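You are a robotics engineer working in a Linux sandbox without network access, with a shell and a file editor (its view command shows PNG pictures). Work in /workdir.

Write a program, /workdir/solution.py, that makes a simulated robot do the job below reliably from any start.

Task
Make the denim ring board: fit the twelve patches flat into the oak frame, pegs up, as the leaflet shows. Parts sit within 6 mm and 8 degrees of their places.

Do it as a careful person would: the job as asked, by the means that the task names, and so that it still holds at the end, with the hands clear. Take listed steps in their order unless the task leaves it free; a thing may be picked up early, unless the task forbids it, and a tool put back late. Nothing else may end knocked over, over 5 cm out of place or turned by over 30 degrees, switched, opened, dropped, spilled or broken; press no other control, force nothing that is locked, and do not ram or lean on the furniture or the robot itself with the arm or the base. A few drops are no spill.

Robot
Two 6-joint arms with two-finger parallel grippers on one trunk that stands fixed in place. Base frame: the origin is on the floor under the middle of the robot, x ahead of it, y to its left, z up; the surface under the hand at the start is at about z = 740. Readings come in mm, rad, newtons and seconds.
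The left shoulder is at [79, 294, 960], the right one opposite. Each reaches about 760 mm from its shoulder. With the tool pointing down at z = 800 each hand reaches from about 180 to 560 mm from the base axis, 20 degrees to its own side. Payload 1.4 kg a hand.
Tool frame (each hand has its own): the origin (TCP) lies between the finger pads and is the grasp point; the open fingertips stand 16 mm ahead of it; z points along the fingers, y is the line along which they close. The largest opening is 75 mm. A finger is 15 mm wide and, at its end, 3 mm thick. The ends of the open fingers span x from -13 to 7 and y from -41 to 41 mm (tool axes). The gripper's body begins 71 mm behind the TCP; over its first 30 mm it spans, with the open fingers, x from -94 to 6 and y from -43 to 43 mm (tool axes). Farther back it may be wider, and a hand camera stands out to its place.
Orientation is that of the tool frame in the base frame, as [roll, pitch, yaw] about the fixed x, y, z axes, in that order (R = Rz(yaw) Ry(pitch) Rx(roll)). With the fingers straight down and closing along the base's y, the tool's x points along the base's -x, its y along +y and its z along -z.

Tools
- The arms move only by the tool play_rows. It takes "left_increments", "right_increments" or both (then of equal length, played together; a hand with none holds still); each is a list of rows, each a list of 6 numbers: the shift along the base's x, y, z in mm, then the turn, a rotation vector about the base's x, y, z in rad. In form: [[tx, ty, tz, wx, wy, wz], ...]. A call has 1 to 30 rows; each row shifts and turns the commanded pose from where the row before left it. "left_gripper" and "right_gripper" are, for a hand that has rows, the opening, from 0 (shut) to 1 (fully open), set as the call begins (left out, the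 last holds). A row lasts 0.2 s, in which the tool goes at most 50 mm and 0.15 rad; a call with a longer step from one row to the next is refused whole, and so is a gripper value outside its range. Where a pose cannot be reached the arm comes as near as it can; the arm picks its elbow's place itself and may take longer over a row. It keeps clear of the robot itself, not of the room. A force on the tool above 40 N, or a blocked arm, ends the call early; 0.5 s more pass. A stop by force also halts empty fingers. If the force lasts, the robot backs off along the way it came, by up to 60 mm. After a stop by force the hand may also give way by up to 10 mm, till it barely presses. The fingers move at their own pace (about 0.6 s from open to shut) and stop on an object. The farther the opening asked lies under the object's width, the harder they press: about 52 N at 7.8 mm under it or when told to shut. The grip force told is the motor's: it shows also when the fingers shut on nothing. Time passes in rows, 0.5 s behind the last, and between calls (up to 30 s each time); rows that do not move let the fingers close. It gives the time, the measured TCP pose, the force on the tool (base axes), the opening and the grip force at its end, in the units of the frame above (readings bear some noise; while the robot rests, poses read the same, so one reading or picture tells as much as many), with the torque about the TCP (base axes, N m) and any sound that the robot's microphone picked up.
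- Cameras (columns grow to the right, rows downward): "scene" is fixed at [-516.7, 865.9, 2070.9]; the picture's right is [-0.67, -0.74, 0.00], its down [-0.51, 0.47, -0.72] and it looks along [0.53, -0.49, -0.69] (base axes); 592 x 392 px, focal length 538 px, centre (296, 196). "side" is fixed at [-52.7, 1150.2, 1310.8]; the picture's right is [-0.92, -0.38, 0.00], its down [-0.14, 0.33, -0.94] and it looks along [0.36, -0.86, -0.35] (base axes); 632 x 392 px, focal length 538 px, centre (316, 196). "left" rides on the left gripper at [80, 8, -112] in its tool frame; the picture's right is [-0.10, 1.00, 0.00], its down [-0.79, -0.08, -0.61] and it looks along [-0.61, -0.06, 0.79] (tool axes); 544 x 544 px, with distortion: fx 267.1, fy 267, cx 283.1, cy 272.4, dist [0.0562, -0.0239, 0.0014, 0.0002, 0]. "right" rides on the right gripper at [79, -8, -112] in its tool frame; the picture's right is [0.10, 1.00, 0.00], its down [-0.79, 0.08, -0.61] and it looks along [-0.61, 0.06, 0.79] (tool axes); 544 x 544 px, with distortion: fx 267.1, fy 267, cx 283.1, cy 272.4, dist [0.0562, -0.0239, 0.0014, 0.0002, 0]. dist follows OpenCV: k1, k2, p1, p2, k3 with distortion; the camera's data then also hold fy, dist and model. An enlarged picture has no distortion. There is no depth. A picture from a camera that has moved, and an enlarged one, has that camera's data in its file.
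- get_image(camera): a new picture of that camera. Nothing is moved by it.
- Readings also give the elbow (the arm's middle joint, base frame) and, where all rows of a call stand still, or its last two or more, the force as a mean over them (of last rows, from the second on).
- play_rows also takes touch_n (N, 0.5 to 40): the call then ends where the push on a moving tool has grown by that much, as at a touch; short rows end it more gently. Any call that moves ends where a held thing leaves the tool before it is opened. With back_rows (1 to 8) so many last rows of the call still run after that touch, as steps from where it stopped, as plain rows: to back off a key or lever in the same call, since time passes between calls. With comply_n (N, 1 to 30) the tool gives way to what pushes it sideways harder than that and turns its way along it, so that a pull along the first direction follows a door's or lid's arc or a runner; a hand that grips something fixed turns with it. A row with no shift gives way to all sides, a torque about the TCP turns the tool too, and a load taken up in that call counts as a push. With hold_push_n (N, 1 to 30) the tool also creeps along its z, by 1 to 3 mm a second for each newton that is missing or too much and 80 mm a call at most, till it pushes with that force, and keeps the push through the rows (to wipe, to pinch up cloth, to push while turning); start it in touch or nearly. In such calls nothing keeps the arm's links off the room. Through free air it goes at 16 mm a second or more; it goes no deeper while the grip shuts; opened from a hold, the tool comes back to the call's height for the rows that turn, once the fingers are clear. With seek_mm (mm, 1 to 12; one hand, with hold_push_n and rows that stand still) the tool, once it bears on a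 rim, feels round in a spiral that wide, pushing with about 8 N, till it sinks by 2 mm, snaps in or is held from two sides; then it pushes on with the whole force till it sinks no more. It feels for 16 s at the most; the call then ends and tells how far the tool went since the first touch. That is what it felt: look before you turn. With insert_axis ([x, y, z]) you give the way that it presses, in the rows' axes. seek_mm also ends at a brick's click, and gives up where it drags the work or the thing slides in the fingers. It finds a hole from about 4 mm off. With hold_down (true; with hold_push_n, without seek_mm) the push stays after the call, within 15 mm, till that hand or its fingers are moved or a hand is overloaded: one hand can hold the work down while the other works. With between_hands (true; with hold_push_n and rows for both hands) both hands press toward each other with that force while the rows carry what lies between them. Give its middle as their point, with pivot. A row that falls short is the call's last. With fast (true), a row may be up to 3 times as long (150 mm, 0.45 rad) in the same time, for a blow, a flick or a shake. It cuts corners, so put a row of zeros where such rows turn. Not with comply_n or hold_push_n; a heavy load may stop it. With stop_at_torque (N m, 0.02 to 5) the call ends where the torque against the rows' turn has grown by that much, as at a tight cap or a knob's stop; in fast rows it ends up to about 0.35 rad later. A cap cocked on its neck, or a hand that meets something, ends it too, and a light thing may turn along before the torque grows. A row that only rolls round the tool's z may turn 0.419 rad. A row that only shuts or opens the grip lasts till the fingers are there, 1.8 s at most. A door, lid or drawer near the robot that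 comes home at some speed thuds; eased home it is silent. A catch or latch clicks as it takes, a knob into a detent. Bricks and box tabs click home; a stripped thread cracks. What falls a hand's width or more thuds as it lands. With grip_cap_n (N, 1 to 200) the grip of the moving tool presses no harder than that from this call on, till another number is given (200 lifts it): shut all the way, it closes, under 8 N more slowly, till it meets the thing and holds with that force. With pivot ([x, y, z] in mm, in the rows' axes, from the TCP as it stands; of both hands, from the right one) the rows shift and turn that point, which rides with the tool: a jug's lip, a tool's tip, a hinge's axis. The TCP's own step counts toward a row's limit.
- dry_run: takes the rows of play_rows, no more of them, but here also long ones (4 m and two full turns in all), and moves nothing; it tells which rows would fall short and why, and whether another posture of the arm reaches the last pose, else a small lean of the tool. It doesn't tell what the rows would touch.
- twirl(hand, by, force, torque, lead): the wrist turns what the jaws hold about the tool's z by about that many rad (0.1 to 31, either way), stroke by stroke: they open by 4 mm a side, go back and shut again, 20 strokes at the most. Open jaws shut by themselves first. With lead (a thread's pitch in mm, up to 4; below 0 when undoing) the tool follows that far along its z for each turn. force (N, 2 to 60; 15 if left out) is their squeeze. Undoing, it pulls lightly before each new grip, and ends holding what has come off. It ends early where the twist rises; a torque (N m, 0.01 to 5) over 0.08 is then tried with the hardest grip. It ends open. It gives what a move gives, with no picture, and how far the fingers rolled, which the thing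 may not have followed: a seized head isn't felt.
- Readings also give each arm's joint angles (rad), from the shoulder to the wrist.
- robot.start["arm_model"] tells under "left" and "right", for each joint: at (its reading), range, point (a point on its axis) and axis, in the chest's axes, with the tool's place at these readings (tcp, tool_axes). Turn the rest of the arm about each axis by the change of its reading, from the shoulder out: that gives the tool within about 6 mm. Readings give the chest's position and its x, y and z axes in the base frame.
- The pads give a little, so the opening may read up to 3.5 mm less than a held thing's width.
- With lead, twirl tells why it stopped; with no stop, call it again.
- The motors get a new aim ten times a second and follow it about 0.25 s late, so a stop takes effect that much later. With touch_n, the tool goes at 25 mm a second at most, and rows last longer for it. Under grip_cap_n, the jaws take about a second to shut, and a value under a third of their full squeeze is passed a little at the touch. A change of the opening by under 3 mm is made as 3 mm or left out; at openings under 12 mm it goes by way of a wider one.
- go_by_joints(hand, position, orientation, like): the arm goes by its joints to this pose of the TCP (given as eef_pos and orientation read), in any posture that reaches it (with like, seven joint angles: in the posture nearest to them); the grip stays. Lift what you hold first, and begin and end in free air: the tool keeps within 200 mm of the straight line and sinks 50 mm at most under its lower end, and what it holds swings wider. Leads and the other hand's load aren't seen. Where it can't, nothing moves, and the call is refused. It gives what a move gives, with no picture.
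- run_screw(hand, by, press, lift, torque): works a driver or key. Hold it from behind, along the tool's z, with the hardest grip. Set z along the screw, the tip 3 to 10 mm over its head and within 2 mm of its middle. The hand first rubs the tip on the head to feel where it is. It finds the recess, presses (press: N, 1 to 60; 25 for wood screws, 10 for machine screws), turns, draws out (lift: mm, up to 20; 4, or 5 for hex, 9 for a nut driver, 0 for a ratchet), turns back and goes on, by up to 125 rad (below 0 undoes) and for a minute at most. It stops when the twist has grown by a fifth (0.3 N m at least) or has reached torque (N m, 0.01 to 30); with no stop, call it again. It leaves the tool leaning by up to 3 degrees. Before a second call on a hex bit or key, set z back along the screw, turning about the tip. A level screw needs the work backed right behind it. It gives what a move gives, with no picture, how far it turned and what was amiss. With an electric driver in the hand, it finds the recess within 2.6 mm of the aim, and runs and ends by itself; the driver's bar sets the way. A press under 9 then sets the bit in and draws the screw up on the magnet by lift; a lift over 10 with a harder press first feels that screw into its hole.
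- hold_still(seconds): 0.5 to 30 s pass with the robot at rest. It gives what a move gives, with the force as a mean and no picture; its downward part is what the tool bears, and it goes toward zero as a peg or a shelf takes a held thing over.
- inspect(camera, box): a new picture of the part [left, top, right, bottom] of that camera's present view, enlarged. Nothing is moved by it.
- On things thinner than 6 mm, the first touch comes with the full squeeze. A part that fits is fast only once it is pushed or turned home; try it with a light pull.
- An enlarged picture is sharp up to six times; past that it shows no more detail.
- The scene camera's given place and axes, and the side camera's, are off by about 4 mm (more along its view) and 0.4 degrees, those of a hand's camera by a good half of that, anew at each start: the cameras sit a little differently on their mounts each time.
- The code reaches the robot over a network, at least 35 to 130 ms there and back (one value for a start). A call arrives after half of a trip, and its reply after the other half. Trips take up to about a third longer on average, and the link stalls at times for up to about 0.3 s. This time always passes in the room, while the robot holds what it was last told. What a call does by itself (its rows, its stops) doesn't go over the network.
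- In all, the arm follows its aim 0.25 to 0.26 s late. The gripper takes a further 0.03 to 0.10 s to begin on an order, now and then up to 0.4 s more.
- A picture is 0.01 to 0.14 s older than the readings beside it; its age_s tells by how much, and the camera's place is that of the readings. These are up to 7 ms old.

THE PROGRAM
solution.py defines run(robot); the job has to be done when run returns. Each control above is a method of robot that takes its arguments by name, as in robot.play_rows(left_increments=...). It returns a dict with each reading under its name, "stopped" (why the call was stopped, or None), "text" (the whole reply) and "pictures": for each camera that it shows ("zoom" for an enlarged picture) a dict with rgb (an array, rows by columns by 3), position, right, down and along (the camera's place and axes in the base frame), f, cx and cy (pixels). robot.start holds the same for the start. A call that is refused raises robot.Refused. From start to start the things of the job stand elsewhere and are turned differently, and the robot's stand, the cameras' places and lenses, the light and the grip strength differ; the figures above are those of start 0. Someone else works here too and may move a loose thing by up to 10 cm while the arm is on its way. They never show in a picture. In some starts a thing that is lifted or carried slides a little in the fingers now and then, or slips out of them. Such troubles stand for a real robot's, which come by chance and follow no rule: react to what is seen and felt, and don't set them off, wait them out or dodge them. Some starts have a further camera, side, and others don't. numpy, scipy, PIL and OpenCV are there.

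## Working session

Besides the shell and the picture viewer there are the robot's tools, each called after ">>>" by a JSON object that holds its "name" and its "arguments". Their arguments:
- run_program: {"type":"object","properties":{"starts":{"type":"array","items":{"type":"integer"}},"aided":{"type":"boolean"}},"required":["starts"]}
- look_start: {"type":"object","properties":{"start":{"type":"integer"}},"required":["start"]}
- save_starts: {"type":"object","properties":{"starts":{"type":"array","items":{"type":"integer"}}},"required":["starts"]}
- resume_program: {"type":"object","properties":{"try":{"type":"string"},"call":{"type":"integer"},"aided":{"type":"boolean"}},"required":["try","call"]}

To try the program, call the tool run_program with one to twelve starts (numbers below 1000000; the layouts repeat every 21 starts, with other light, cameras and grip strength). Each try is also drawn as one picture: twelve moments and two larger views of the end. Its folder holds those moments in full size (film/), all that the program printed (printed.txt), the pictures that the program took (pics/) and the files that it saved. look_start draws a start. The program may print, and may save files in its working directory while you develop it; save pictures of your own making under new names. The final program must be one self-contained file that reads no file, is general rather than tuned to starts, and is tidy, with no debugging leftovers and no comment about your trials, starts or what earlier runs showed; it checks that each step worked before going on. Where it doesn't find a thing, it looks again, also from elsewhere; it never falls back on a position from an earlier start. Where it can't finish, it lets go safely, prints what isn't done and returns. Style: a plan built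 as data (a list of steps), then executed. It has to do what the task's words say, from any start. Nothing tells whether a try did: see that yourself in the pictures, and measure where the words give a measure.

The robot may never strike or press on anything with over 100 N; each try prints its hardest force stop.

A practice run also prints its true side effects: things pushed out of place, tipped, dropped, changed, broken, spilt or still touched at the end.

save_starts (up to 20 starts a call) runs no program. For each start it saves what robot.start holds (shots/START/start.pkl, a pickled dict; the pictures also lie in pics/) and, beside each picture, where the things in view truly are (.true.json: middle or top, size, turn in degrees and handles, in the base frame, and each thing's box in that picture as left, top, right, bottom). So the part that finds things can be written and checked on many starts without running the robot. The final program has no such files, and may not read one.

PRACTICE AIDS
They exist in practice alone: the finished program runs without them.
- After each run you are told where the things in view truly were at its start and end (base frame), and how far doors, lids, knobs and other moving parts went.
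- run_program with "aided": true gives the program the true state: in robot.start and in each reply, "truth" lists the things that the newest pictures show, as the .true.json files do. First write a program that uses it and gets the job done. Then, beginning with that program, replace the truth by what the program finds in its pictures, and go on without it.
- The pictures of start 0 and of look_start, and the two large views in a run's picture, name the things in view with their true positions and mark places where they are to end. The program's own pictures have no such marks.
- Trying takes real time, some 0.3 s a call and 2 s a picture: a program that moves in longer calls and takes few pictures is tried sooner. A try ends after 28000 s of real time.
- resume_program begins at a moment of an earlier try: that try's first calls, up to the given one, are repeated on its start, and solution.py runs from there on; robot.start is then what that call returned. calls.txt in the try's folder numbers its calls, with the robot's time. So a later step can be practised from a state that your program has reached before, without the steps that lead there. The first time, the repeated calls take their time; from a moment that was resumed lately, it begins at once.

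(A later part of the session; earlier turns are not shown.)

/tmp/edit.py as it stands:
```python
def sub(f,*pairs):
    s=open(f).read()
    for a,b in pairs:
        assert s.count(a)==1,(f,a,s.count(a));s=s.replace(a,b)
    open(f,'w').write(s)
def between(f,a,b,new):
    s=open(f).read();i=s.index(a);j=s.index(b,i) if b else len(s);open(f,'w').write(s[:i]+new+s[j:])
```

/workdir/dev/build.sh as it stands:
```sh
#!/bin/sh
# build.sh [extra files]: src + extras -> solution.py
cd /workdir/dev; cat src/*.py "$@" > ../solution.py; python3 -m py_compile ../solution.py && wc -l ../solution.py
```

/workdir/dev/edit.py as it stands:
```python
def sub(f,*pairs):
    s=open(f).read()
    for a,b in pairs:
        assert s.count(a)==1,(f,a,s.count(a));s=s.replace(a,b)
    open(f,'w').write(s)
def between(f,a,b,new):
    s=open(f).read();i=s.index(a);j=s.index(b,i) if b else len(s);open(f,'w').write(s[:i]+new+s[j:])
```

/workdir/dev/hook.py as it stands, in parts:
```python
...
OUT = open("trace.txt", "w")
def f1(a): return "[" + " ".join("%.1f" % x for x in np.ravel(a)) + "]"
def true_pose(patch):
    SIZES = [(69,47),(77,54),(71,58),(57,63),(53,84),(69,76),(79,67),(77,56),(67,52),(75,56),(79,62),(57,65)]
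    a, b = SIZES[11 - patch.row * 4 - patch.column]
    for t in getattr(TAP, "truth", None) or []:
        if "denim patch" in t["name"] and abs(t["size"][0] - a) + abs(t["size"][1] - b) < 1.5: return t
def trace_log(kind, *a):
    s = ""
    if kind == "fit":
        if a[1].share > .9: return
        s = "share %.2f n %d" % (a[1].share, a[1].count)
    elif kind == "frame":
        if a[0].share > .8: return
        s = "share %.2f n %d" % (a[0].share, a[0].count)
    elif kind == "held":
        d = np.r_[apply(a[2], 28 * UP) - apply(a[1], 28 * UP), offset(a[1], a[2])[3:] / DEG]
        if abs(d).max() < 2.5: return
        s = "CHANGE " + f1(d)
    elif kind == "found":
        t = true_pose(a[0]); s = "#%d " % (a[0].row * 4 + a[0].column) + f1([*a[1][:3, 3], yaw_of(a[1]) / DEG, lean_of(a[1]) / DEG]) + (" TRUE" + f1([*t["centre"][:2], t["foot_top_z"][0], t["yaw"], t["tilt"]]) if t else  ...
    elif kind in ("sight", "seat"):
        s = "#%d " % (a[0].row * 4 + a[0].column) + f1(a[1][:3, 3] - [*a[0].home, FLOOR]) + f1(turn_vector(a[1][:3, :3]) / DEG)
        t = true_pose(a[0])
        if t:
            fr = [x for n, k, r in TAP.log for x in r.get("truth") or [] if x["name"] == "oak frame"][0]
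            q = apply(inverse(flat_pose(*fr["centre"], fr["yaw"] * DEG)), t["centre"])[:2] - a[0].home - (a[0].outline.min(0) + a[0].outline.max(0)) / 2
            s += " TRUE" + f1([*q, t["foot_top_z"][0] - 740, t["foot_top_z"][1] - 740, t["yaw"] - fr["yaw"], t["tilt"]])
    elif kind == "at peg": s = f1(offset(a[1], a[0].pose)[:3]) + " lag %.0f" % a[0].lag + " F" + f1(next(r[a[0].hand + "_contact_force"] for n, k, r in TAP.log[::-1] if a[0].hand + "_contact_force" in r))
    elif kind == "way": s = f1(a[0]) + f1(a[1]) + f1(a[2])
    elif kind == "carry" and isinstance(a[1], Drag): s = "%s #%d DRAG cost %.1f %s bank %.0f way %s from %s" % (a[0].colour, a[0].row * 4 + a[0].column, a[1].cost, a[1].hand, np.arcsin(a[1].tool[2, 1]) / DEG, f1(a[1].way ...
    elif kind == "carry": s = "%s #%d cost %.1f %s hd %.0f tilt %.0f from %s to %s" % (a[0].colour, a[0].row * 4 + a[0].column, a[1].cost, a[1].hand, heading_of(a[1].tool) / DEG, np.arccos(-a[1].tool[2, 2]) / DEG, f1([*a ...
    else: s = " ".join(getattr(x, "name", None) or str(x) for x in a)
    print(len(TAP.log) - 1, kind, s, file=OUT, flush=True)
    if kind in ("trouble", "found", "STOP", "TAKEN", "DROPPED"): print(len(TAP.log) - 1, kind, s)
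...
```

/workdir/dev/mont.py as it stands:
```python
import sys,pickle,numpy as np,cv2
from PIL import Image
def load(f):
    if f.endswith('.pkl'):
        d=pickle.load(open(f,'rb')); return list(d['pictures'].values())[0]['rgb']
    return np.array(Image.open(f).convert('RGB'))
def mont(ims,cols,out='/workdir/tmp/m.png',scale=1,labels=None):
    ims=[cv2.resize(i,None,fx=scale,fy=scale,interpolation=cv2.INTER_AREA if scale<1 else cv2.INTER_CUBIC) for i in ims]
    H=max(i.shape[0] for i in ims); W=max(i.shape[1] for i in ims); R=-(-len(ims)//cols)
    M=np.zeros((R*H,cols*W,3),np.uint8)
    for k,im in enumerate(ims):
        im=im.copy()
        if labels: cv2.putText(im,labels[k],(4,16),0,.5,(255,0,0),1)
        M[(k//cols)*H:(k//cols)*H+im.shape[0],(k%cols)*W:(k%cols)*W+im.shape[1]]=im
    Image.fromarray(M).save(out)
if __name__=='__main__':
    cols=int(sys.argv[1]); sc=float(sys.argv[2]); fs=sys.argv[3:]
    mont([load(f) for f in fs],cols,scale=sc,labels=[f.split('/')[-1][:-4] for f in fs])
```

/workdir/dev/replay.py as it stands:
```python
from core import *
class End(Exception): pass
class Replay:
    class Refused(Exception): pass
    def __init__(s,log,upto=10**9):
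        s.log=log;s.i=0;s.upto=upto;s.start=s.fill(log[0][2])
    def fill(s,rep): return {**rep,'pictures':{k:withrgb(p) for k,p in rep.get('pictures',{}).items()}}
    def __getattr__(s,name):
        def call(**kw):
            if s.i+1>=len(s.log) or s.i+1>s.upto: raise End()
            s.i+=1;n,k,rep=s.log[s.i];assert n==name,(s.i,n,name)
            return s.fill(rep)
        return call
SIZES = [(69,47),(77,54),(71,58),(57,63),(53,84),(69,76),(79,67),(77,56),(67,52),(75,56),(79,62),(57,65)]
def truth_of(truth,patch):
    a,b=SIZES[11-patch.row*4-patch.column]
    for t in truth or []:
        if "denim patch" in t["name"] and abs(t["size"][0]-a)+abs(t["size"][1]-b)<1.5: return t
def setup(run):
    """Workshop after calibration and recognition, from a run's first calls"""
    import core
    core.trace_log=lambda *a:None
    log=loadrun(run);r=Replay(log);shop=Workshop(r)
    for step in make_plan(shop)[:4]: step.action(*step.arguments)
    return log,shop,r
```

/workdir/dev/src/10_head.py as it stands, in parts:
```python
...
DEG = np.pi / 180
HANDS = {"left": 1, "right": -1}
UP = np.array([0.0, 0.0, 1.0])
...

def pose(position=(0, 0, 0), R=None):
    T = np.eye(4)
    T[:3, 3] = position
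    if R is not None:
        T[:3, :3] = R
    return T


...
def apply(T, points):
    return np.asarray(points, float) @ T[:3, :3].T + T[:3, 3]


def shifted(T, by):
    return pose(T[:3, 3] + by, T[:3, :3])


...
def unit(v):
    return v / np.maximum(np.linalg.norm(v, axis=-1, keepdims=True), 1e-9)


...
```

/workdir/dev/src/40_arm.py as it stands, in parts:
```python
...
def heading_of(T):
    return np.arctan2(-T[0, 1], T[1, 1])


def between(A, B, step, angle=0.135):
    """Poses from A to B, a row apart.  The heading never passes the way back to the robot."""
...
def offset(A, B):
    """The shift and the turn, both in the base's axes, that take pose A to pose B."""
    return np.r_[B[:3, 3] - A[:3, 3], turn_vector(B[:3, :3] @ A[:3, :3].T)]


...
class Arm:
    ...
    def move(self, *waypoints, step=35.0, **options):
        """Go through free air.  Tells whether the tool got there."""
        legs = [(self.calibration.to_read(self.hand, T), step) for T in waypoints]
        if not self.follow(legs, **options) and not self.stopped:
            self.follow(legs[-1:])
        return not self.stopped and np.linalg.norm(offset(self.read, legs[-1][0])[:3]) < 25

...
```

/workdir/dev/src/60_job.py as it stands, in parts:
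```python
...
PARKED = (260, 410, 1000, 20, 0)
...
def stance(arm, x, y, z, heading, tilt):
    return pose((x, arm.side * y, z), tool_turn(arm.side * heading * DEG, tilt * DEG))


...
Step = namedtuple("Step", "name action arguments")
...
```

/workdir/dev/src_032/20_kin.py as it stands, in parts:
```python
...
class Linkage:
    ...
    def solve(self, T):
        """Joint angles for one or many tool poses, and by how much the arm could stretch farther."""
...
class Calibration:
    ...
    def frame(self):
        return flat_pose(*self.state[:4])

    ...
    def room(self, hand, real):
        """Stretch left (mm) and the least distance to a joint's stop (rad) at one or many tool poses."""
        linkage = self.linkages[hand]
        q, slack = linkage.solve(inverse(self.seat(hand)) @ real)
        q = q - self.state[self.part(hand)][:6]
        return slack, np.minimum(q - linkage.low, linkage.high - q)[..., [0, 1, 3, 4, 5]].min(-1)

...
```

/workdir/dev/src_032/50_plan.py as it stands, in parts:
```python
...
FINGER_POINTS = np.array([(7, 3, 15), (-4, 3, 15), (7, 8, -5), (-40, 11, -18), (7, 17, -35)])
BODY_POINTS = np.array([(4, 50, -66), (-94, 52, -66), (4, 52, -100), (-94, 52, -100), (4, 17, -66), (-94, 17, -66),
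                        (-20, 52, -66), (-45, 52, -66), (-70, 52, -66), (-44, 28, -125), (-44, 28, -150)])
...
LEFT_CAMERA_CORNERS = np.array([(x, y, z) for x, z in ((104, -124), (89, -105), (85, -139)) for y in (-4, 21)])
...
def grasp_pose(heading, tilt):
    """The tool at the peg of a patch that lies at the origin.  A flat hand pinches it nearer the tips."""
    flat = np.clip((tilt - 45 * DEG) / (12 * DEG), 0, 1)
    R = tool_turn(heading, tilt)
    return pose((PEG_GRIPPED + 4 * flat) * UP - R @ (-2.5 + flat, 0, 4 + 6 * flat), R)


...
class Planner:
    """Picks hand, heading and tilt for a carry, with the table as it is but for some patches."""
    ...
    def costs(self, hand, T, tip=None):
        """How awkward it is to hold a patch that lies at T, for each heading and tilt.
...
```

```bash
cd /workdir/dev; python3 - <<'E'
from edit import sub
import re
for f in ('hook.py','replay.py'):
    s=open(f).read()
    s=s.replace('patch.row * 4 - patch.column','patch.row * 4 - col(patch)').replace('a[0].column','col(a[0])').replace('patch.column','col(patch)')
    if f=='hook.py': s=s.replace('def f1(a)','def col(p): return int(p.name.split()[2]) - 1\ndef f1(a)',1)
    else: s=s.replace('class End','def col(p): return int(p.name.split()[2]) - 1\nclass End',1)
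    open(f,'w').write(s)
E
cat > t60.py <<'E'
from replay import *
import sys
log,shop,r=setup(sys.argv[1])
print(shop.calibration.frame[:3,3],shop.ground.ends)
pl=Planner(shop.calibration,shop.ground,[])
ys=range(680,-721,-40)
print('    ',' '.join('%4d'%y for y in ys))
for x in list(range(120,330,10))+list(range(340,900,30)):
    row=[]
    for y in ys:
        c=min(pl.costs(h,pose((x,y,740))).min() for h in HANDS)
        row.append('%4.1f'%c if c<99 else '   .')
    print('%4d'%x,' '.join(row))
l=shop.calibration.linkages['left'];print(l.low/DEG,l.high/DEG,l.base)
E
python3 t60.py 032_start220
```

```text
[503.83  31.04 740.09] (np.float64(-584.0), np.float64(896.0))
      680  640  600  560  520  480  440  400  360  320  280  240  200  160  120   80   40    0  -40  -80 -120 -160 -200 -240 -280 -320 -360 -400 -440 -480 -520 -560 -600 -640 -680 -720
 120    .    .    .    .    .    .    .    .    .    .    .    .    .    .    .    .    .    .    .    .    .    .    .    .    .    .    .    .    .    .    .    .    .    .    .    .
 130    .    .  0.9  0.6  0.5    .    .    .    .    .    .    .    .    .    .    .    .    .    .    .    .    .    .    .    .    .    .    .    .    .    .    .    .    .    .    .
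 140    .  0.6  0.3  0.1  0.3    .    .    .    .    .    .    .    .    .    .    .    .    .    .    .    .    .    .    .    .    .    .    .    .    .  1.4    .    .    .    .    .
 150    .  0.0  0.0  0.0  0.2    .    .    .    .    .    .    .    .    .    .    .    .    .    .    .    .    .    .    .    .    .    .    .    .    .  1.4    .    .    .    .    .
 160    .  0.0  0.0  0.0  0.2    .    .    .    .    .    .    .    .    .    .    .    .    .    .    .    .    .    .    .    .    .    .    .    .    .  1.2    .    .    .    .    .
 170  0.5  0.0  0.0  0.0  0.2  0.8    .    .    .    .    .    .    .    .    .    .    .    .    .    .    .    .    .    .    .    .    .    .    .    .  1.2    .    .    .    .    .
 180  0.2  0.0  0.0  0.0  0.2  0.5    .    .    .    .    .    .    .    .    .    .    .    .    .    .    .    .    .    .    .    .    .    .    .  0.5  0.8  3.1    .    .    .    .
 190  0.0  0.0  0.0  0.0  0.1  0.5    .    .    .    .    .    .    .    .    .    .    .    .    .    .    .    .    .    .    .    .    .    .    .  0.5  0.8  2.6    .    .    .    .
 200  0.0  0.0  0.0  0.0  0.1  0.4    .    .    .    .    .    .    .    .    .    .    .    .    .    .    .    .    .    .    .    .    .    .    .  0.4  0.7  2.6    .    .    .    .
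 210  0.0  0.0  0.0  0.0  0.1  0.3    .    .    .    .    .  3.6  3.1  2.8  2.9  3.1  3.4  3.8  3.3  3.0  2.9  2.8  3.1  3.6    .    .    .    .    .  0.3  0.4  2.2    .    .    .    .
 220  0.0  0.0  0.0  0.0  0.1  0.2  0.5    .    .    .  3.3  2.9  2.5  2.3  2.4  2.5  2.6  2.9  2.6  2.4  2.3  2.3  2.5  2.9  3.3    .    .    .  0.5  0.2  0.4  2.1    .    .    .    .
 230  0.0  0.0  0.0  0.0  0.1  0.2  0.3  0.8    .  3.1  2.4  2.1  1.9  1.7  1.8  1.8  1.9  2.0  1.9  1.8  1.8  1.7  1.9  2.1  2.4  3.1    .  0.8  0.3  0.2  0.4  2.1    .    .    .    .
 240  0.0  0.0  0.0  0.0  0.1  0.2  0.3  0.5  0.7  1.0  1.0  0.5  0.2  0.1  0.1  0.1  0.1  0.1  0.1  0.1  0.1  0.1  0.2  0.5  1.0  1.0  0.7  0.5  0.3  0.2  0.4  2.1    .    .    .    .
 250  0.0  0.0  0.0  0.0  0.1  0.2  0.2  0.3  0.5  0.7  0.6  0.4  0.1  0.0  0.0  0.0  0.0  0.0  0.0  0.0  0.0  0.0  0.1  0.4  0.6  0.7  0.5  0.3  0.2  0.2  0.4  2.1    .    .    .    .
 260  0.0  0.0  0.0  0.0  0.0  0.2  0.2  0.3  0.5  0.7  0.5  0.4  0.1  0.0  0.0  0.0  0.0  0.0  0.0  0.0  0.0  0.0  0.1  0.4  0.5  0.7  0.5  0.3  0.2  0.2  0.4  2.2    .    .    .    .
 270  0.0  0.0  0.0  0.0  0.0  0.1  0.2  0.3  0.4  0.6  0.5  0.3  0.2  0.0  0.0  0.0  0.0  0.0  0.0  0.0  0.0  0.0  0.2  0.3  0.5  0.6  0.4  0.3  0.2  0.1  0.4  2.2    .    .    .    .
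 280  0.0  0.0  0.0  0.0  0.0  0.1  0.2  0.2  0.4  0.5  0.4  0.2  0.1  0.0  0.0  0.0  0.0  0.0  0.0  0.0  0.0  0.0  0.1  0.2  0.4  0.5  0.4  0.2  0.2  0.1  0.5  2.2    .    .    .    .
 290  0.0  0.0  0.0  0.0  0.0  0.0  0.1  0.2  0.3  0.4  0.3  0.2  0.1  0.1  0.0  0.0  0.0  0.0  0.0  0.0  0.0  0.1  0.1  0.2  0.3  0.4  0.3  0.2  0.1  0.0  0.5  2.2    .    .    .    .
 300  0.0  0.0  0.0  0.0  0.0  0.0  0.1  0.1  0.2  0.3  0.2  0.1  0.1  0.0  0.0  0.0  0.0  0.0  0.0  0.0  0.0  0.0  0.1  0.1  0.2  0.3  0.2  0.1  0.1  0.0  0.5  2.2    .    .    .    .
 310  0.0  0.0  0.0  0.0  0.0  0.0  0.0  0.1  0.2  0.2  0.1  0.1  0.0  0.0  0.0  0.0  0.0  0.0  0.0  0.0  0.0  0.0  0.0  0.1  0.1  0.2  0.2  0.1  0.0  0.0  0.5  2.2    .    .    .    .
 320  0.0  0.0  0.0  0.0  0.0  0.0  0.0  0.0  0.1  0.1  0.1  0.0  0.0  0.0  0.0  0.0  0.0  0.0  0.0  0.0  0.0  0.0  0.0  0.0  0.1  0.1  0.1  0.0  0.0  0.0  0.5  2.2    .    .    .    .
 340  0.0  0.0  0.0  0.0  0.0  0.0  0.0  0.0  0.0  0.0  0.0  0.0  0.0  0.0  0.0  0.0  0.0  0.0  0.0  0.0  0.0  0.0  0.0  0.0  0.0  0.0  0.0  0.0  0.0  0.0  0.5  2.3    .    .    .    .
 370  0.0  0.0  0.0  0.0  0.0  0.0  0.0  0.0  0.0  0.0  0.0  0.0  0.0  0.1  0.1  0.1  0.2  0.2  0.2  0.1  0.0  0.0  0.0  0.0  0.0  0.0  0.0  0.0  0.0  0.0  0.6  2.3    .    .    .    .
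 400  0.0  0.0  0.0  0.0  0.0  0.0  0.0  0.0  0.0  0.0  0.0  0.0  0.2    .    .    .    .    .    .    .  1.8  0.0  0.0  0.0  0.0  0.0  0.0  0.0  0.0  0.0  0.6  2.3    .    .    .    .
 430  0.3  0.1  0.0  0.0  0.0  0.0  0.0  0.0  0.0  0.0  0.0  0.0  0.4    .    .    .    .    .    .    .    .  0.0  0.0  0.0  0.0  0.0  0.0  0.0  0.0  0.0  0.8  2.5    .    .    .    .
 460    .    .  0.1  0.0  0.0  0.0  0.0  0.0  0.0  0.0  0.0  0.0  0.4    .    .    .    .    .    .    .    .  0.0  0.0  0.0  0.0  0.0  0.0  0.0  0.0  0.0  0.8  2.5    .    .    .    .
 490    .    .  1.0  0.0  0.0  0.0  0.0  0.0  0.0  0.0  0.0  0.0  0.4    .    .    .    .    .    .    .    .  0.0  0.0  0.0  0.0  0.0  0.0  0.0  0.0  0.0  0.8  2.5    .    .    .    .
 520    .    .  1.6  0.1  0.0  0.0  0.0  0.0  0.0  0.0  0.0  0.0  0.4    .    .    .    .    .    .    .    .  0.0  0.0  0.0  0.0  0.0  0.0  0.0  0.0  0.0  0.9  2.6    .    .    .    .
 550    .    .  1.9  0.3  0.1  0.1  0.0  0.0  0.0  0.0  0.0  0.0  0.5    .    .    .    .    .    .    .    .  0.0  0.0  0.0  0.0  0.0  0.0  0.0  0.0  0.1  1.0  2.6    .    .    .    .
 580    .    .  2.3  0.5  0.3  0.2  0.1  0.1  0.1  0.1  0.1  0.1  0.8    .    .    .    .    .    .    .    .  0.1  0.1  0.1  0.1  0.1  0.1  0.1  0.1  0.2  0.9  3.1    .    .    .    .
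 610    .    .  3.1  0.9  0.7  0.5  0.4  0.3  0.2  0.2  0.2  0.2  1.3    .    .    .    .    .    .    .    .  0.4  0.3  0.2  0.2  0.2  0.2  0.3  0.4  0.5  0.9  3.3    .    .    .    .
 640    .    .  2.1  1.6  1.3  0.9  0.9  0.6  0.5  0.5  0.5  0.5  0.6  0.9  0.9  1.3  1.6  2.2  1.6  1.3  0.9  0.8  0.6  0.5  0.5  0.5  0.5  0.6  0.8  0.9  1.3    .    .    .    .    .
 670    .    .  3.0  2.5  1.9  1.6  1.4  1.3  1.1  1.0  1.0  1.1  1.3  1.4  1.6  2.0  2.6  3.4  2.5  1.9  1.6  1.4  1.2  1.0  1.0  1.0  1.0  1.2  1.4  1.6  1.9    .    .    .    .    .
 700    .    .    .  3.7  3.0  2.5  2.1  1.9  1.8  1.7  1.7  1.8  1.9  2.2  2.7  3.2  4.3    .  4.1  3.0  2.5  2.1  1.9  1.7  1.7  1.7  1.7  1.9  2.1  2.5  2.9    .    .    .    .    .
 730    .    .    .    .    .  4.1  3.2  3.0  2.7  2.6  2.6  3.6    .    .    .    .    .    .    .    .    .    .    .  2.7  2.6  2.6  2.7  3.0  3.1  3.9    .    .    .    .    .    .
 760    .    .    .    .    .    .    .    .    .    .    .    .    .    .    .    .    .    .    .    .    .    .    .    .    .    .    .    .    .    .    .    .    .    .    .    .
 790    .    .    .    .    .    .    .    .    .    .    .    .    .    .    .    .    .    .    .    .    .    .    .    .    .    .    .    .    .    .    .    .    .    .    .    .
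 820    .    .    .    .    .    .    .    .    .    .    .    .    .    .    .    .    .    .    .    .    .    .    .    .    .    .    .    .    .    .    .    .    .    .    .    .
 850    .    .    .    .    .    .    .    .    .    .    .    .    .    .    .    .    .    .    .    .    .    .    .    .    .    .    .    .    .    .    .    .    .    .    .    .
 880    .    .    .    .    .    .    .    .    .    .    .    .    .    .    .    .    .    .    .    .    .    .    .    .    .    .    .    .    .    .    .    .    .    .    .    .
[-148.  -88.    2.  -88.    2. -118.] [173. 118. 175.  88. 178. 118.] [ 60.  300.  960.1]
```

```bash
cd /workdir/dev; cat > t61.py <<'E'
import pickle,glob,numpy as np
seen=set()
for f in sorted(glob.glob('/workdir/runs/*/log.pk')):
    try: log=pickle.load(open(f,'rb'))
    except Exception: continue
    first={};st=f.split('start')[1].split('/')[0]
    for i,e in enumerate(log):
        if len(e)!=3: break
        n,k,r=e
        if k.get('left_gripper')==0 and 'grip_cap_n' in k or k.get('right_gripper')==0 and 'grip_cap_n' in k: break
        for t in r.get('truth') or []:
            key=(t['name'],round(t['size'][0]/2),round(t['size'][1]/2))
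            if 'denim' not in t['name']: continue
            c=np.array(t['centre'][:2])
            if key in first and np.linalg.norm(first[key]-c)>8 and (st,key) not in seen:
                seen.add((st,key));print(f.split('/')[3],i,key,first[key],c,round(np.linalg.norm(first[key]-c)))
            first.setdefault(key,c)
E
python3 t61.py; grep -n "BEAM" -r /workdir/dev/*.py | head -5; ls /workdir/dev | tr '\n' ' '
```

```text
/workdir/dev/ed7.py:63:('''TRUNK_BEAM = rectangle((175, 430)), 135
/workdir/dev/ed7.py:66:BEAM, BEAM_TOP = (175.0, 430.0), 135.0
/workdir/dev/ed7.py:80:    return shifted(T, (max(np.minimum(BEAM[0] + 18 - x, 2 * (TABLE + BEAM_TOP + 30 - z)).max(), 0), 0, 0))
/workdir/dev/ed7.py:93:('''        bodies = [TRUNK_BEAM, (apply(frame, at_height(rectangle(FRAME_OUT) + rectangle((12, 12)), 0)), RIM)]
/workdir/dev/ed7.py:95:        bodies = [(rectangle(BEAM), BEAM_TOP), (apply(frame, at_height(grown(rectangle(FRAME_OUT), 12), 0)), RIM)]
base0.py build.sh cal1.py core.py e1.py e2.py e3.py e4.py e5.py ed1.py ed2.py ed3.py ed4.py ed5.py ed6.py ed7.py ed8.py edit.py exp_cam.py exp_drop.py exp_dry.py exp_far.py exp_jam.py exp_jam0.py exp_zoom.py final.sh fit0.py hook.py kin.py kin0.py lay.py leaf.py leaf2.py mock.py mont.py pic.py replay.py score.py src src_025 src_028 src_029 src_032 t1.py t10.py t11.py t12.py t13.py t14.py t15.py t16.py t17.py t18.py t19.py t2.py t20.py t21.py t22.py t23.py t24.py t25.py t26.py t27.py t28.py t29.py t3.py t30.py t31.py t32.py t33.py t34.py t35.py t36.py t37.py t38.py t4.py t40.py t41.py t42.py t43.py t44.py t45.py t46.py t47.py t48.py t49.py t5.py t50.py t51.py t52.py t53.py t6.py t60.py t61.py t7.py t8.py t9.py v0.py Traceback (most recent call last):
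  File "/workdir/dev/t61.py", line 10, in <module>
    if k.get('left_gripper')==0 and 'grip_cap_n' in k or k.get('right_gripper')==0 and 'grip_cap_n' in k: break
       ^^^^^
AttributeError: 'numpy.ndarray' object has no attribute 'get'
```

View /workdir/runs/033_start1016/pics/000_side.png

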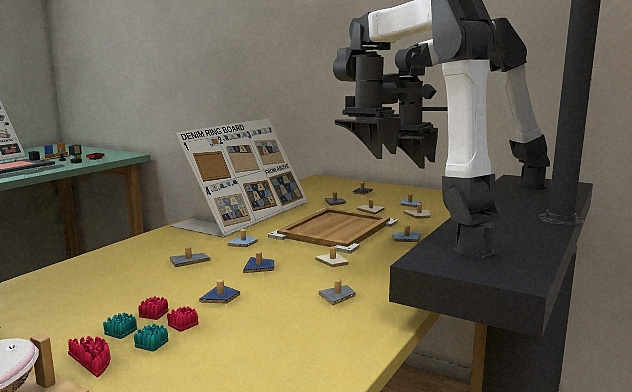

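View /workdir/runs/033_start1016/pics/103_left.png

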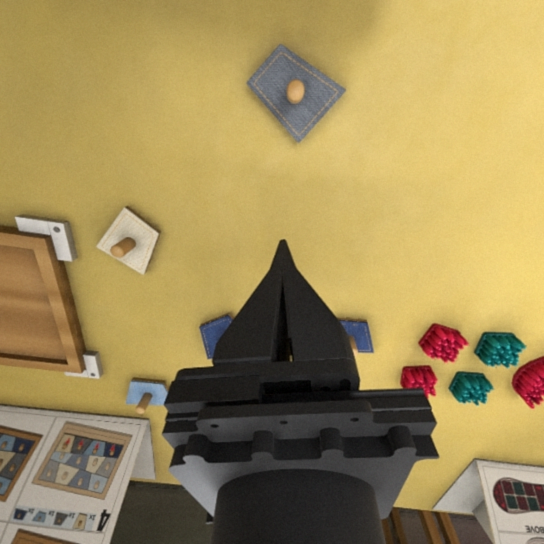

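```bash
cd /workdir/dev; sed -i 's/        n,k,r=e/        n,k,r=e\n        if not isinstance(k,dict): break/' t61.py; python3 t61.py; cat exp_dry.py | head -40; cat exp_drop.py
```

```text
008_start9 56 ('grey denim patch', 28, 32) [315. 248.] [ 561. -111.] 435
008_start9 98 ('cream denim patch', 40, 31) [ 717. -340.] [ 476. -346.] 241
010_start9 118 ('dark denim patch', 38, 28) [501. 469.] [565.   8.] 465
010_start9 142 ('pale denim patch', 34, 26) [ 657. -502.] [ 315. -147.] 493
013_start9 218 ('pale denim patch', 38, 28) [ 501. -248.] [508. -92.] 156
013_start9 243 ('grey denim patch', 26, 42) [671. 250.] [590. 260.] 82
013_start9 279 ('dark denim patch', 40, 34) [491. 192.] [511. -27.] 220
013_start9 319 ('cream denim patch', 34, 38) [ 406. -436.] [493.  20.] 464
013_start9 439 ('cream denim patch', 28, 32) [648. 350.] [277.  12.] 502
013_start9 479 ('dark denim patch', 34, 24) [ 251. -224.] [449.  54.] 341
013_start9 537 ('pale denim patch', 38, 27) [520. 337.] [451.  -5.] 349
013_start9 563 ('grey denim patch', 36, 29) [ 579. -370.] [441. -60.] 339
014_start1 79 ('grey denim patch', 28, 32) [332. 101.] [ 558. -197.] 374
014_start1 112 ('pale denim patch', 34, 26) [ 427. -346.] [568. -44.] 333
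014_start1 139 ('dark denim patch', 38, 28) [548. 278.] [573. 319.] 48
014_start1 183 ('cream denim patch', 40, 31) [ 720. -449.] [ 444. -344.] 295
014_start1 236 ('pale denim patch', 38, 28) [ 310. -401.] [ 504. -194.] 284
014_start1 270 ('grey denim patch', 26, 42) [752. 239.] [292.  14.] 512
014_start1 318 ('dark denim patch', 40, 34) [551. 145.] [ 505. -131.] 280
014_start1 349 ('cream denim patch', 34, 38) [ 473. -477.] [493. -79.] 399
014_start1 396 ('cream denim patch', 28, 32) [445.  82.] [ 452. -197.] 279
014_start1 426 ('dark denim patch', 34, 24) [ 544. -309.] [448. -46.] 280
014_start1 460 ('pale denim patch', 38, 27) [659. 107.] [ 452. -103.] 295
014_start1 495 ('grey denim patch', 36, 29) [ 579. -421.] [ 439. -156.] 300
014_start10 80 ('grey denim patch', 28, 32) [730. 402.] [323. 182.] 463
014_start10 127 ('pale denim patch', 34, 26) [ 535. -417.] [569. 103.] 521
014_start10 165 ('dark denim patch', 38, 28) [454. 419.] [567.  51.] 385
014_start10 199 ('cream denim patch', 40, 31) [ 542. -191.] [556. -11.] 181
014_start10 239 ('pale denim patch', 38, 28) [ 406. -265.] [508. -41.] 246
014_start10 268 ('grey denim patch', 26, 42) [593. 347.] [506. 114.] 249
014_start10 302 ('dark denim patch', 40, 34) [308.  38.] [504.  28.] 196
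014_start10 330 ('cream denim patch', 34, 38) [ 286. -377.] [492.  69.] 491
014_start10 387 ('cream denim patch', 28, 32) [261. 377.] [454. -47.] 466
014_start10 417 ('dark denim patch', 34, 24) [308. -75.] [448. 104.] 227
014_start10 452 ('pale denim patch', 38, 27) [667.  45.] [332.  21.] 336
014_start10 499 ('grey denim patch', 36, 29) [ 651. -337.] [444. -11.] 386
014_start14 81 ('grey denim patch', 28, 32) [409. 363.] [351. 148.] 223
014_start14 126 ('pale denim patch', 34, 26) [ 692. -376.] [272. -64.] 523
014_start14 177 ('dark denim patch', 38, 28) [467. 259.] [564. -46.] 320
014_start14 210 ('cream denim patch', 40, 31) [ 552. -294.] [ 548. -110.] 184
014_start3 78 ('grey denim patch', 28, 32) [573. 348.] [313.  57.] 390
014_start3 123 ('pale denim patch', 34, 26) [ 570. -339.] [272. -67.] 403
014_start3 171 ('dark denim patch', 38, 28) [507. 244.] [566. -50.] 300
014_start3 205 ('cream denim patch', 40, 31) [ 428. -283.] [ 548. -109.] 211
014_start3 245 ('pale denim patch', 38, 28) [ 722. -366.] [ 550. -350.] 173
014_start3 292 ('grey denim patch', 26, 42) [646. 237.] [504.  16.] 263
014_start3 321 ('dark denim patch', 40, 34) [542. 128.] [508. -73.] 204
014_start3 344 ('cream denim patch', 34, 38) [ 336. -512.] [ 317. -507.] 20
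014_start3 407 ('cream denim patch', 28, 32) [382. 155.] [ 450. -155.] 317
014_start3 443 ('dark denim patch', 34, 24) [ 292. -216.] [450.   4.] 271
014_start3 479 ('pale denim patch', 38, 27) [661. 140.] [452. -54.] 285
014_start3 509 ('grey denim patch', 36, 29) [ 464. -390.] [ 438. -111.] 280
015_start2 82 ('cream denim patch', 40, 31) [ 634. -188.] [322. -66.] 335
018_start13 82 ('pale denim patch', 34, 26) [ 762. -497.] [315. -26.] 649
018_start15 71 ('pale denim patch', 38, 27) [610. 264.] [617. 176.] 88
018_start15 93 ('grey denim patch', 26, 42) [794. 289.] [802. 288.] 8
018_start2 82 ('pale denim patch', 34, 26) [ 798. -245.] [ 804. -252.] 9
018_start7 81 ('grey denim patch', 26, 42) [794. 193.] [806. 246.] 54
019_start7 81 ('pale denim patch', 38, 27) [680. 154.] [393. 102.] 292

def make_plan(shop):
    def probe():
        for arm in shop.arms.values(): arm.move(stance(arm, *PARKED))
        arm = shop.arms["left"]; arm.move(stance(arm, 400, 150, 900, 0, 10))
        rng = np.random.default_rng(0); n = 0; out = []
        while n < 420:
            p = np.array([rng.uniform(230, 430), rng.uniform(-330, 480), 740.])
            T = shifted(grasp_pose(rng.uniform(-130, 130) * DEG, rng.uniform(5, 50) * DEG), p + rng.choice([0, 62]) * UP)
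            slack, margin = shop.calibration.room("left", T)
            if slack < 8 or margin < .07: continue
            n += 1
            path = between(arm.command, shifted(T, (0, 0, 900 - T[2, 3])), 60) + [T]
            rows = [offset(a, b).tolist() for a, b in zip([arm.command] + path, path)]
            r = TAP.dry_run(left_increments=rows); out.append((T, len(rows), {k: v for k, v in r.items() if k not in ("truth", "pictures")}))
        pickle.dump(out, open("dry.pk", "wb"))
    return [Step("z", probe, ())]


# ======== dev experiment: the program lets patches fall on purpose, to practise finding them again
_carry = Workshop.carry_to
DICE = None
def carry_to(self, goal):
    global DICE
    if DICE is None: DICE = np.random.default_rng(int(abs(self.calibration.frame[0, 3] * 100)))
    arm = self.arm
    if DICE.random() < 0.3:
        arm.move(self.lifted(arm.pose), step=15)
        path = between(arm.pose, self.lifted(goal @ inverse(arm.held)), 25)
        k = int(DICE.uniform(0.4, 1.0) * len(path))
        arm.move(path[k], step=25)
        arm.grip(24); arm.grip(0)
        trace_log("DROPPED", arm.load, arm.pose[:3, 3].round())
        self.check_hold()
    _carry(self, goal)
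Workshop.carry_to = carry_to
```

```bash
cd /workdir/dev; cat > t61.py <<'E'
import pickle,glob,numpy as np
seen=set();runs=set()
for f in sorted(glob.glob('/workdir/runs/*/log.pk')):
    try: log=pickle.load(open(f,'rb'))
    except Exception: continue
    first={};touched=set();st=f.split('start')[1].split('/')[0]
    for i,e in enumerate(log):
        if len(e)!=3 or not isinstance(e[1],dict): break
        n,k,r=e
        if i>400: runs.add(st)
        for h in('left','right'):
            if h+'_eef_pos' in r:
                p=np.array(r[h+'_eef_pos'])
                for key,c in first.items():
                    if np.linalg.norm(p[:2]-c)<50 and p[2]<805: touched.add(key)
        for t in r.get('truth') or []:
            key=(t['name'],round(t['size'][0]/2),round(t['size'][1]/2))
            if 'denim' not in t['name']: continue
            c=np.array(t['centre'][:2])
            if key in first and key not in touched and np.linalg.norm(first[key]-c)>8 and (st,key) not in seen:
                seen.add((st,key));print(f.split('/')[3],i,key,first[key],c,round(np.linalg.norm(first[key]-c)))
            first.setdefault(key,c)
print(len(runs),'starts')
E
python3 t61.py; ls /workdir/runs/*/dry.pk
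```

```text
014_start1 139 ('dark denim patch', 38, 28) [548. 278.] [573. 319.] 48
014_start3 344 ('cream denim patch', 34, 38) [ 336. -512.] [ 317. -507.] 20
018_start15 71 ('pale denim patch', 38, 27) [610. 264.] [617. 176.] 88
021_start2 75 ('cream denim patch', 40, 31) [ 634. -188.] [ 658. -129.] 64
026_start13 159 ('pale denim patch', 38, 27) [344. 105.] [327. 163.] 60
027_start18 132 ('cream denim patch', 40, 31) [ 594. -246.] [ 589. -299.] 53
028_start17 583 ('grey denim patch', 36, 29) [ 402. -302.] [ 390. -366.] 65
028_start19 295 ('pale denim patch', 38, 28) [ 296. -208.] [ 297. -148.] 60
029_start106 112 ('dark denim patch', 34, 24) [ 544. -309.] [ 510. -355.] 57
032_start212 128 ('grey denim patch', 36, 29) [ 639. -333.] [ 600. -276.] 69
032_start214 127 ('dark denim patch', 34, 24) [ 511. -310.] [ 416. -325.] 96
032_start217 161 ('cream denim patch', 34, 38) [ 483. -434.] [ 424. -435.] 59
42 starts
/workdir/runs/011_start9/dry.pk
```

```bash
cd /workdir/dev; cat > t62.py <<'E'
from core import *
import json
d=pickle.load(open('/workdir/runs/011_start9/dry.pk','rb'))
import collections,re
print(collections.Counter(re.sub(r'[\d.\-]+','#',r['text'])[:150] for T,n,r in d).most_common(8))
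def ray(f,u,v):
    c=json.load(open(f));R=np.array([c['right'],c['down'],c['along']]).T
    return np.array(c['position']),unit(R@[(u-c['cx'])/c['f'],(v-c['cy'])/c['f'],1])
for n in('side','scene'): print(json.load(open(f'/workdir/runs/033_start1016/pics/000_{n}.json')))
im=[np.array(Image.open(f'/workdir/runs/033_start1016/pics/000_{n}.png').convert('RGB')) for n in('side','scene')]
print([i.shape for i in im])
mont([im[0][150:392,350:632],im[1][0:242,290:572]],2,scale=2.5)
E
python3 t62.py
```

```text
[('every row is in reach', 356), ("left hand would fall short: row # (row #: the arm would meet the robot's body; short by # mm and # rad; no clear posture reaches the last pose from he", 48), ("left hand would fall short: row # (row #: the arm can't take that pose from this posture; short by # mm and # rad; another posture of the arm reaches ", 5), ('left hand would fall short: row # (row #: joint # at its end (# is at the shoulder); short by # mm and # rad; another posture of the arm reaches the l', 5), ('left hand would fall short: row #, # (row #: joint # at its end (# is at the shoulder); short by # mm and # rad; another posture of the arm reaches th', 2), ("left hand would fall short: row #, # (row #: the arm would meet the robot's body; short by # mm and # rad; no clear posture reaches the last pose from", 2), ("left hand would fall short: row #, #, # (row #: the arm would meet the robot's body; short by # mm and # rad; no clear posture reaches the last pose f", 1), ('left hand would fall short: row #, # (row #: joint # at its end (# is at the shoulder); short by # mm and # rad; no clear posture reaches the last pos', 1)]
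{'position': [-158.0, 1214.8, 1188.2], 'right': [-0.8612, -0.5082, 0.0], 'down': [-0.1236, 0.2095, -0.97], 'along': [0.4929, -0.8354, -0.2433], 'f': 538.5, 'cx': 316.0, 'cy': 196.0, 'age_s': 0.121}
{'position': [1086.1, 452.1, 1580.0], 'right': [-0.5344, 0.8452, 0.0], 'down': [0.6097, 0.3855, -0.6926], 'along': [-0.5854, -0.3701, -0.7214], 'f': 440.1, 'cx': 296.0, 'cy': 196.0, 'age_s': 0.119}
[(392, 632, 3), (392, 592, 3)]
```

View /workdir/tmp/m.png

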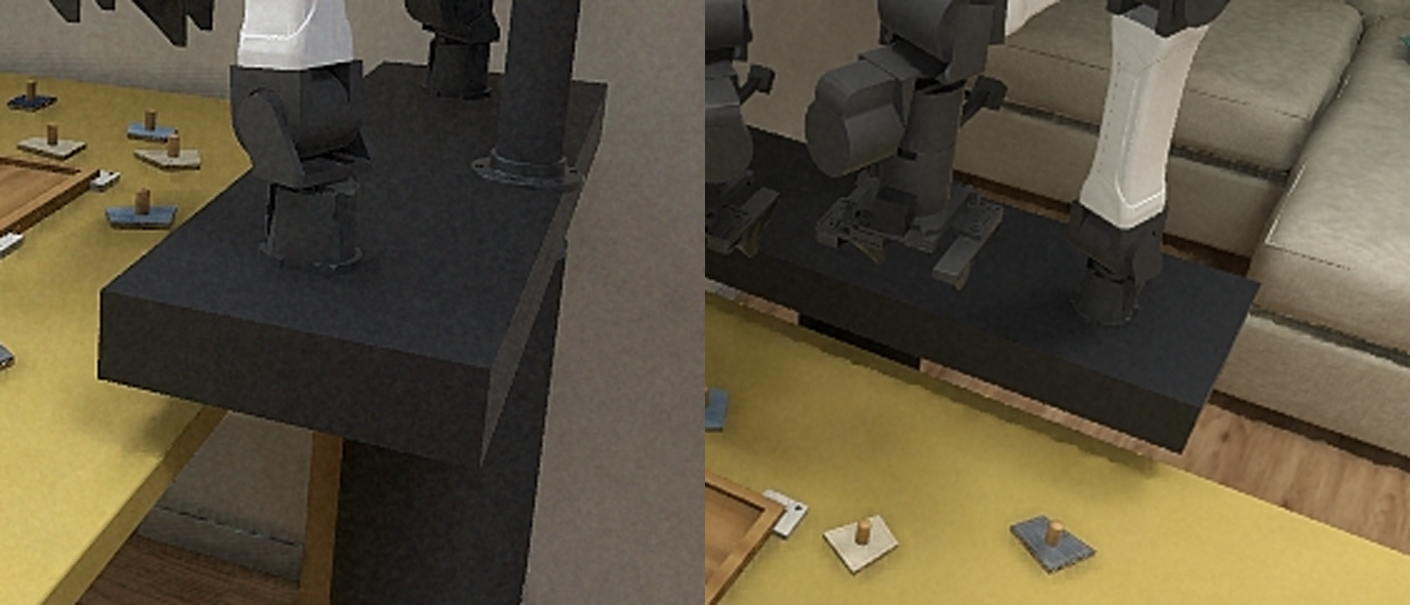

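```bash
cd /workdir/dev; cat > t63.py <<'E'
from core import *
import json
def ray(n,u,v):
    c=json.load(open(f'/workdir/runs/033_start1016/pics/000_{n}.json'));R=np.array([c['right'],c['down'],c['along']]).T
    return np.array(c['position']),unit(R@[(u-c['cx'])/c['f'],(v-c['cy'])/c['f'],1])
def tri(*rs):
    A=sum(np.eye(3)-np.outer(d,d) for p,d in rs);b=sum((np.eye(3)-np.outer(d,d))@p for p,d in rs);return np.linalg.solve(A,b)
print(tri(ray('side',390.4,265.6),ray('scene',487.6,162.4)),tri(ray('side',389.2,301.6),ray('scene',480.4,181.6)))
for u,v in((1410-705,553),(900-705,372)):
    p,d=ray('scene',290+u/2.5,v/2.5);print('table edge',p+d*(740-p[2])/d[2])
import glob
for f in sorted(glob.glob('/workdir/shots/*/start.pkl'))[:30]:
    s=pickle.load(open(f,'rb'));print(f.split('/')[3],np.round(s['chest position'],1),np.round(s['arm_model']['left']['point'][0]),end=' | ')
E
python3 t63.py
cat > exp_dry2.py <<'E'

def make_plan(shop):
    def probe():
        for arm in shop.arms.values(): arm.move(stance(arm, *PARKED))
        arm = shop.arms["left"]; arm.move(stance(arm, 330, 250, 860, 0, 0))
        rng = np.random.default_rng(0); n = 0; out = []
        while n < 900:
            p = np.array([rng.uniform(165, 250), rng.uniform(0, 470), 740.])
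            T = shifted(grasp_pose(rng.uniform(-150, 130) * DEG, rng.uniform(-35, 35) * DEG), p + rng.choice([0, 0, 62]) * UP)
            slack, margin = shop.calibration.room("left", T)
            if slack < 8 or margin < .07: continue
            n += 1
            path = between(arm.command, shifted(T, (70, 0, 860 - T[2, 3])), 60) + [T]
            rows = [offset(a, b).tolist() for a, b in zip([arm.command] + path, path)]
            r = TAP.dry_run(left_increments=rows); out.append((T, len(rows), {k: v for k, v in r.items() if k not in ("truth", "pictures")}))
        pickle.dump(out, open("dry.pk", "wb"))
    return [Step("z", probe, ())]
E
./build.sh hook.py exp_dry2.py
```

```text
[161.77 420.83 859.67] [160.86 422.78 795.03]
table edge [108.61 653.   740.  ]
table edge [127.85  97.51 740.  ]
0 [ -0.   -0.1 960.1] [ 60. 300. -41.] | 1 [ -0.    0.1 960. ] [ 60. 300. -41.] | 10 [ -0.    0.  960.1] [ 60. 300. -41.] | 11 [  0.1  -0.  959.9] [ 60. 300. -41.] | 12 [ -0.   -0.1 960. ] [ 60. 300. -41.] | 13 [  0.1   0.1 960.1] [ 60. 300. -41.] | 14 [  0.   -0.1 959.9] [ 60. 300. -41.] | 15 [ -0.2   0.2 960.1] [ 60. 300. -41.] | 16 [  0.2   0.1 960. ] [ 60. 300. -41.] | 17 [  0.2   0.2 959.8] [ 60. 300. -41.] | 18 [  0.1   0.2 959.8] [ 60. 300. -41.] | 19 [ -0.2  -0.  960. ] [ 60. 300. -41.] | 2 [  0.1  -0.1 960.2] [ 60. 300. -41.] | 200 [ -0.   -0.1 960.1] [ 60. 300. -41.] | 201 [  0.   -0.  959.9] [ 60. 300. -41.] | 202 [  0.1  -0.1 959.8] [ 60. 300. -41.] | 203 [ -0.2   0.  959.8] [ 60. 300. -41.] | 204 [  0.3  -0.2 959.8] [ 60. 300. -41.] | 205 [ -0.    0.2 959.9] [ 60. 300. -41.] | 206 [  0.    0.1 960.1] [ 60. 300. -41.] | 207 [  0.    0.  960.1] [ 60. 300. -41.] | 208 [  0.    0.  960.2] [ 60. 300. -41.] | 210 [  0.1   0.1 960. ] [ 60. 300. -41.] | 211 [  0.    0.1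 960. ] [ 60. 300. -41.] | 212 [ -0.    0.1 960.1] [ 60. 300. -41.] | 213 [  0.    0.1 960.1] [ 60. 300. -41.] | 214 [ -0.   -0.1 960. ] [ 60. 300. -41.] | 215 [  0.1   0.1 960.1] [ 60. 300. -41.] | 216 [  0.1  -0.1 959.8] [ 60. 300. -41.] | 217 [ -0.   -0.1 960. ] [ 60. 300. -41.] | 1906 ../solution.py
```

>>> {"name": "run_program", "arguments": {"starts": [1016], "aided": true}}

```text
start 1016: the program ran to its end; ended at 74 s after 903 calls; force stops 0; side effects: none; picture: runs/034_start1016/film.png
truly, at the start (base frame, mm): dark denim patch middle [638.0, -449.0, 758.0], turned -93.0 degrees; pale denim patch middle [658.0, 198.0, 758.0], turned -90.0 degrees; grey denim patch middle [648.0, -274.0, 758.0], turned 133.0 degrees; cream denim patch middle [403.0, 200.0, 758.0], turned -126.0 degrees; grey denim patch middle [689.0, 359.0, 758.0], turned -28.0 degrees; cream denim patch middle [512.0, -246.0, 758.0], turned -95.0 degrees; dark denim patch middle [525.0, 306.0, 758.0], turned -60.0 degrees; pale denim patch middle [313.0, -48.0, 758.0], turned 30.0 degrees; pale denim patch middle [435.0, -376.0, 758.0], turned 0.0 degrees; dark denim patch middle [494.0, 474.0, 758.0], turned -81.0 degrees; cream denim patch middle [363.0, -271.0, 758.0], turned 38.0 degrees; grey denim patch middle [296.0, 357.0, 758.0], turned -32.0 degrees; oak frame middle [510.0, -20.0, 749.0], turned -90.0 degrees
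truly, at the end (base frame, mm): dark denim patch middle [638.0, -449.0, 758.0], turned -93.0 degrees; pale denim patch middle [658.0, 198.0, 758.0], turned -90.0 degrees; grey denim patch middle [648.0, -274.0, 758.0], turned 133.0 degrees; cream denim patch middle [403.0, 200.0, 758.0], turned -126.0 degrees; grey denim patch middle [689.0, 359.0, 758.0], turned -28.0 degrees; cream denim patch middle [512.0, -246.0, 758.0], turned -95.0 degrees; dark denim patch middle [525.0, 306.0, 758.0], turned -60.0 degrees; pale denim patch middle [313.0, -48.0, 758.0], turned 30.0 degrees; pale denim patch middle [435.0, -376.0, 758.0], turned 0.0 degrees; dark denim patch middle [494.0, 474.0, 758.0], turned -81.0 degrees; cream denim patch middle [363.0, -271.0, 758.0], turned 38.0 degrees; grey denim patch middle [296.0, 357.0, 758.0], turned -32.0 degrees; oak frame middle [510.0, -20.0, 749.0], turned -90.0 degrees; red square mop pad middle [480.0, 595.0, 753.0], turned -100.0 degrees; red square mop pad middle [555.0, 592.0, 753.0], turned -76.0 degrees
All twelve patches lie flat at their places.
calls 903 cpu 3
```

```bash
cd /workdir/dev; cat > t64.py <<'E'
from core import *
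import re,collections
d=pickle.load(open('/workdir/runs/011_start9/dry.pk','rb'))+pickle.load(open('/workdir/runs/034_start1016/dry.pk','rb'))
def dist(P):
    q=np.stack([P[:,0]-160,abs(P[:,1])-420,np.maximum(P[:,2]-860,795-P[:,2])],1)
    return np.linalg.norm(np.maximum(q,0),axis=1)+np.minimum(q.max(1),0)
half=np.r_[FINGER_POINTS+(0,37,0),BODY_POINTS];body=np.r_[half,half*(1,-1,1)]
rows=[]
for T,n,r in d:
    t=r['text'];ok='every row' in t
    kind='ok' if ok else 'body' if "robot's body" in t else 'self' if 'itself' in t or 'own' in t else 'other'
    m=re.findall(r'short by ([\d.]+) mm',t)
    cam=apply(T,LEFT_CAMERA_CORNERS)
    rows.append((kind,dist(apply(T,body)).min(),dist(cam).min(),np.hypot(cam[:,0]-60,cam[:,1]-300).min(),T[:3,3],heading_of(T)/DEG,-np.arcsin(T[2,0])/DEG,m[-1] if m else '',t))
print(collections.Counter(r[0] for r in rows))
print(collections.Counter(re.sub(r'[\d.\-]+','#',r[-1]).split('(row #: ')[-1][:60] for r in rows).most_common(12))
for lo,hi in zip([-99,-20,-10,-5,0,3,6,9,12,15,20,25,30],[-20,-10,-5,0,3,6,9,12,15,20,25,30,999]):
    print(lo,hi,'body',dict(collections.Counter(r[0] for r in rows if lo<=r[1]<hi and r[2]>max(r[1],20))),'| cam',dict(collections.Counter(r[0] for r in rows if lo<=r[2]<hi and r[1]>max(r[2],20))))
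for r in rows:
    if r[0]!='ok' and min(r[1:3])>14 and r[0]!='other': print(r[0],np.round(r[1:4]),np.round(r[4]),np.round(r[5:7]),r[7])
E
python3 t64.py | head -90
```

```text
Counter({'ok': 712, 'body': 586, 'other': 22})
[('every row is in reach', 712), ("the arm would meet the robot's body; short by # mm and # rad", 586), ('joint # at its end (# is at the shoulder); short by # mm and', 17), ("the arm can't take that pose from this posture; short by # m", 5)]
-99 -20 body {'body': 137} | cam {'body': 11}
-20 -10 body {'body': 85, 'other': 2} | cam {'body': 19, 'other': 1}
-10 -5 body {'body': 39, 'other': 1} | cam {'body': 5}
-5 0 body {'body': 45} | cam {'body': 7, 'ok': 5}
0 3 body {'body': 27, 'ok': 2} | cam {'ok': 4, 'body': 1}
3 6 body {'body': 20, 'ok': 5} | cam {'ok': 8}
6 9 body {'body': 17, 'ok': 11} | cam {'ok': 8}
9 12 body {'body': 7, 'ok': 14} | cam {'ok': 9}
12 15 body {'ok': 22, 'body': 3} | cam {'ok': 10, 'other': 1, 'body': 1}
15 20 body {'ok': 56} | cam {'ok': 9}
20 25 body {'ok': 44, 'body': 1, 'other': 1} | cam {'ok': 6, 'body': 2}
25 30 body {'ok': 38, 'other': 2} | cam {'other': 2, 'ok': 16}
30 999 body {'other': 6, 'ok': 233} | cam {'ok': 194, 'other': 6, 'body': 1}
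body [ 14. 142. 243.] [241. 107. 835.] [-115.  -15.] 3.0
body [57. 34. 39.] [243. 284. 833.] [-6. 23.] 8.0
body [29. 22. 72.] [186. 452. 832.] [30. 29.] 13.0
body [25. 36. 48.] [206. 349. 833.] [-1. 22.] 8.0
body [28. 20. 62.] [204. 399. 832.] [13. 29.] 24.0
```

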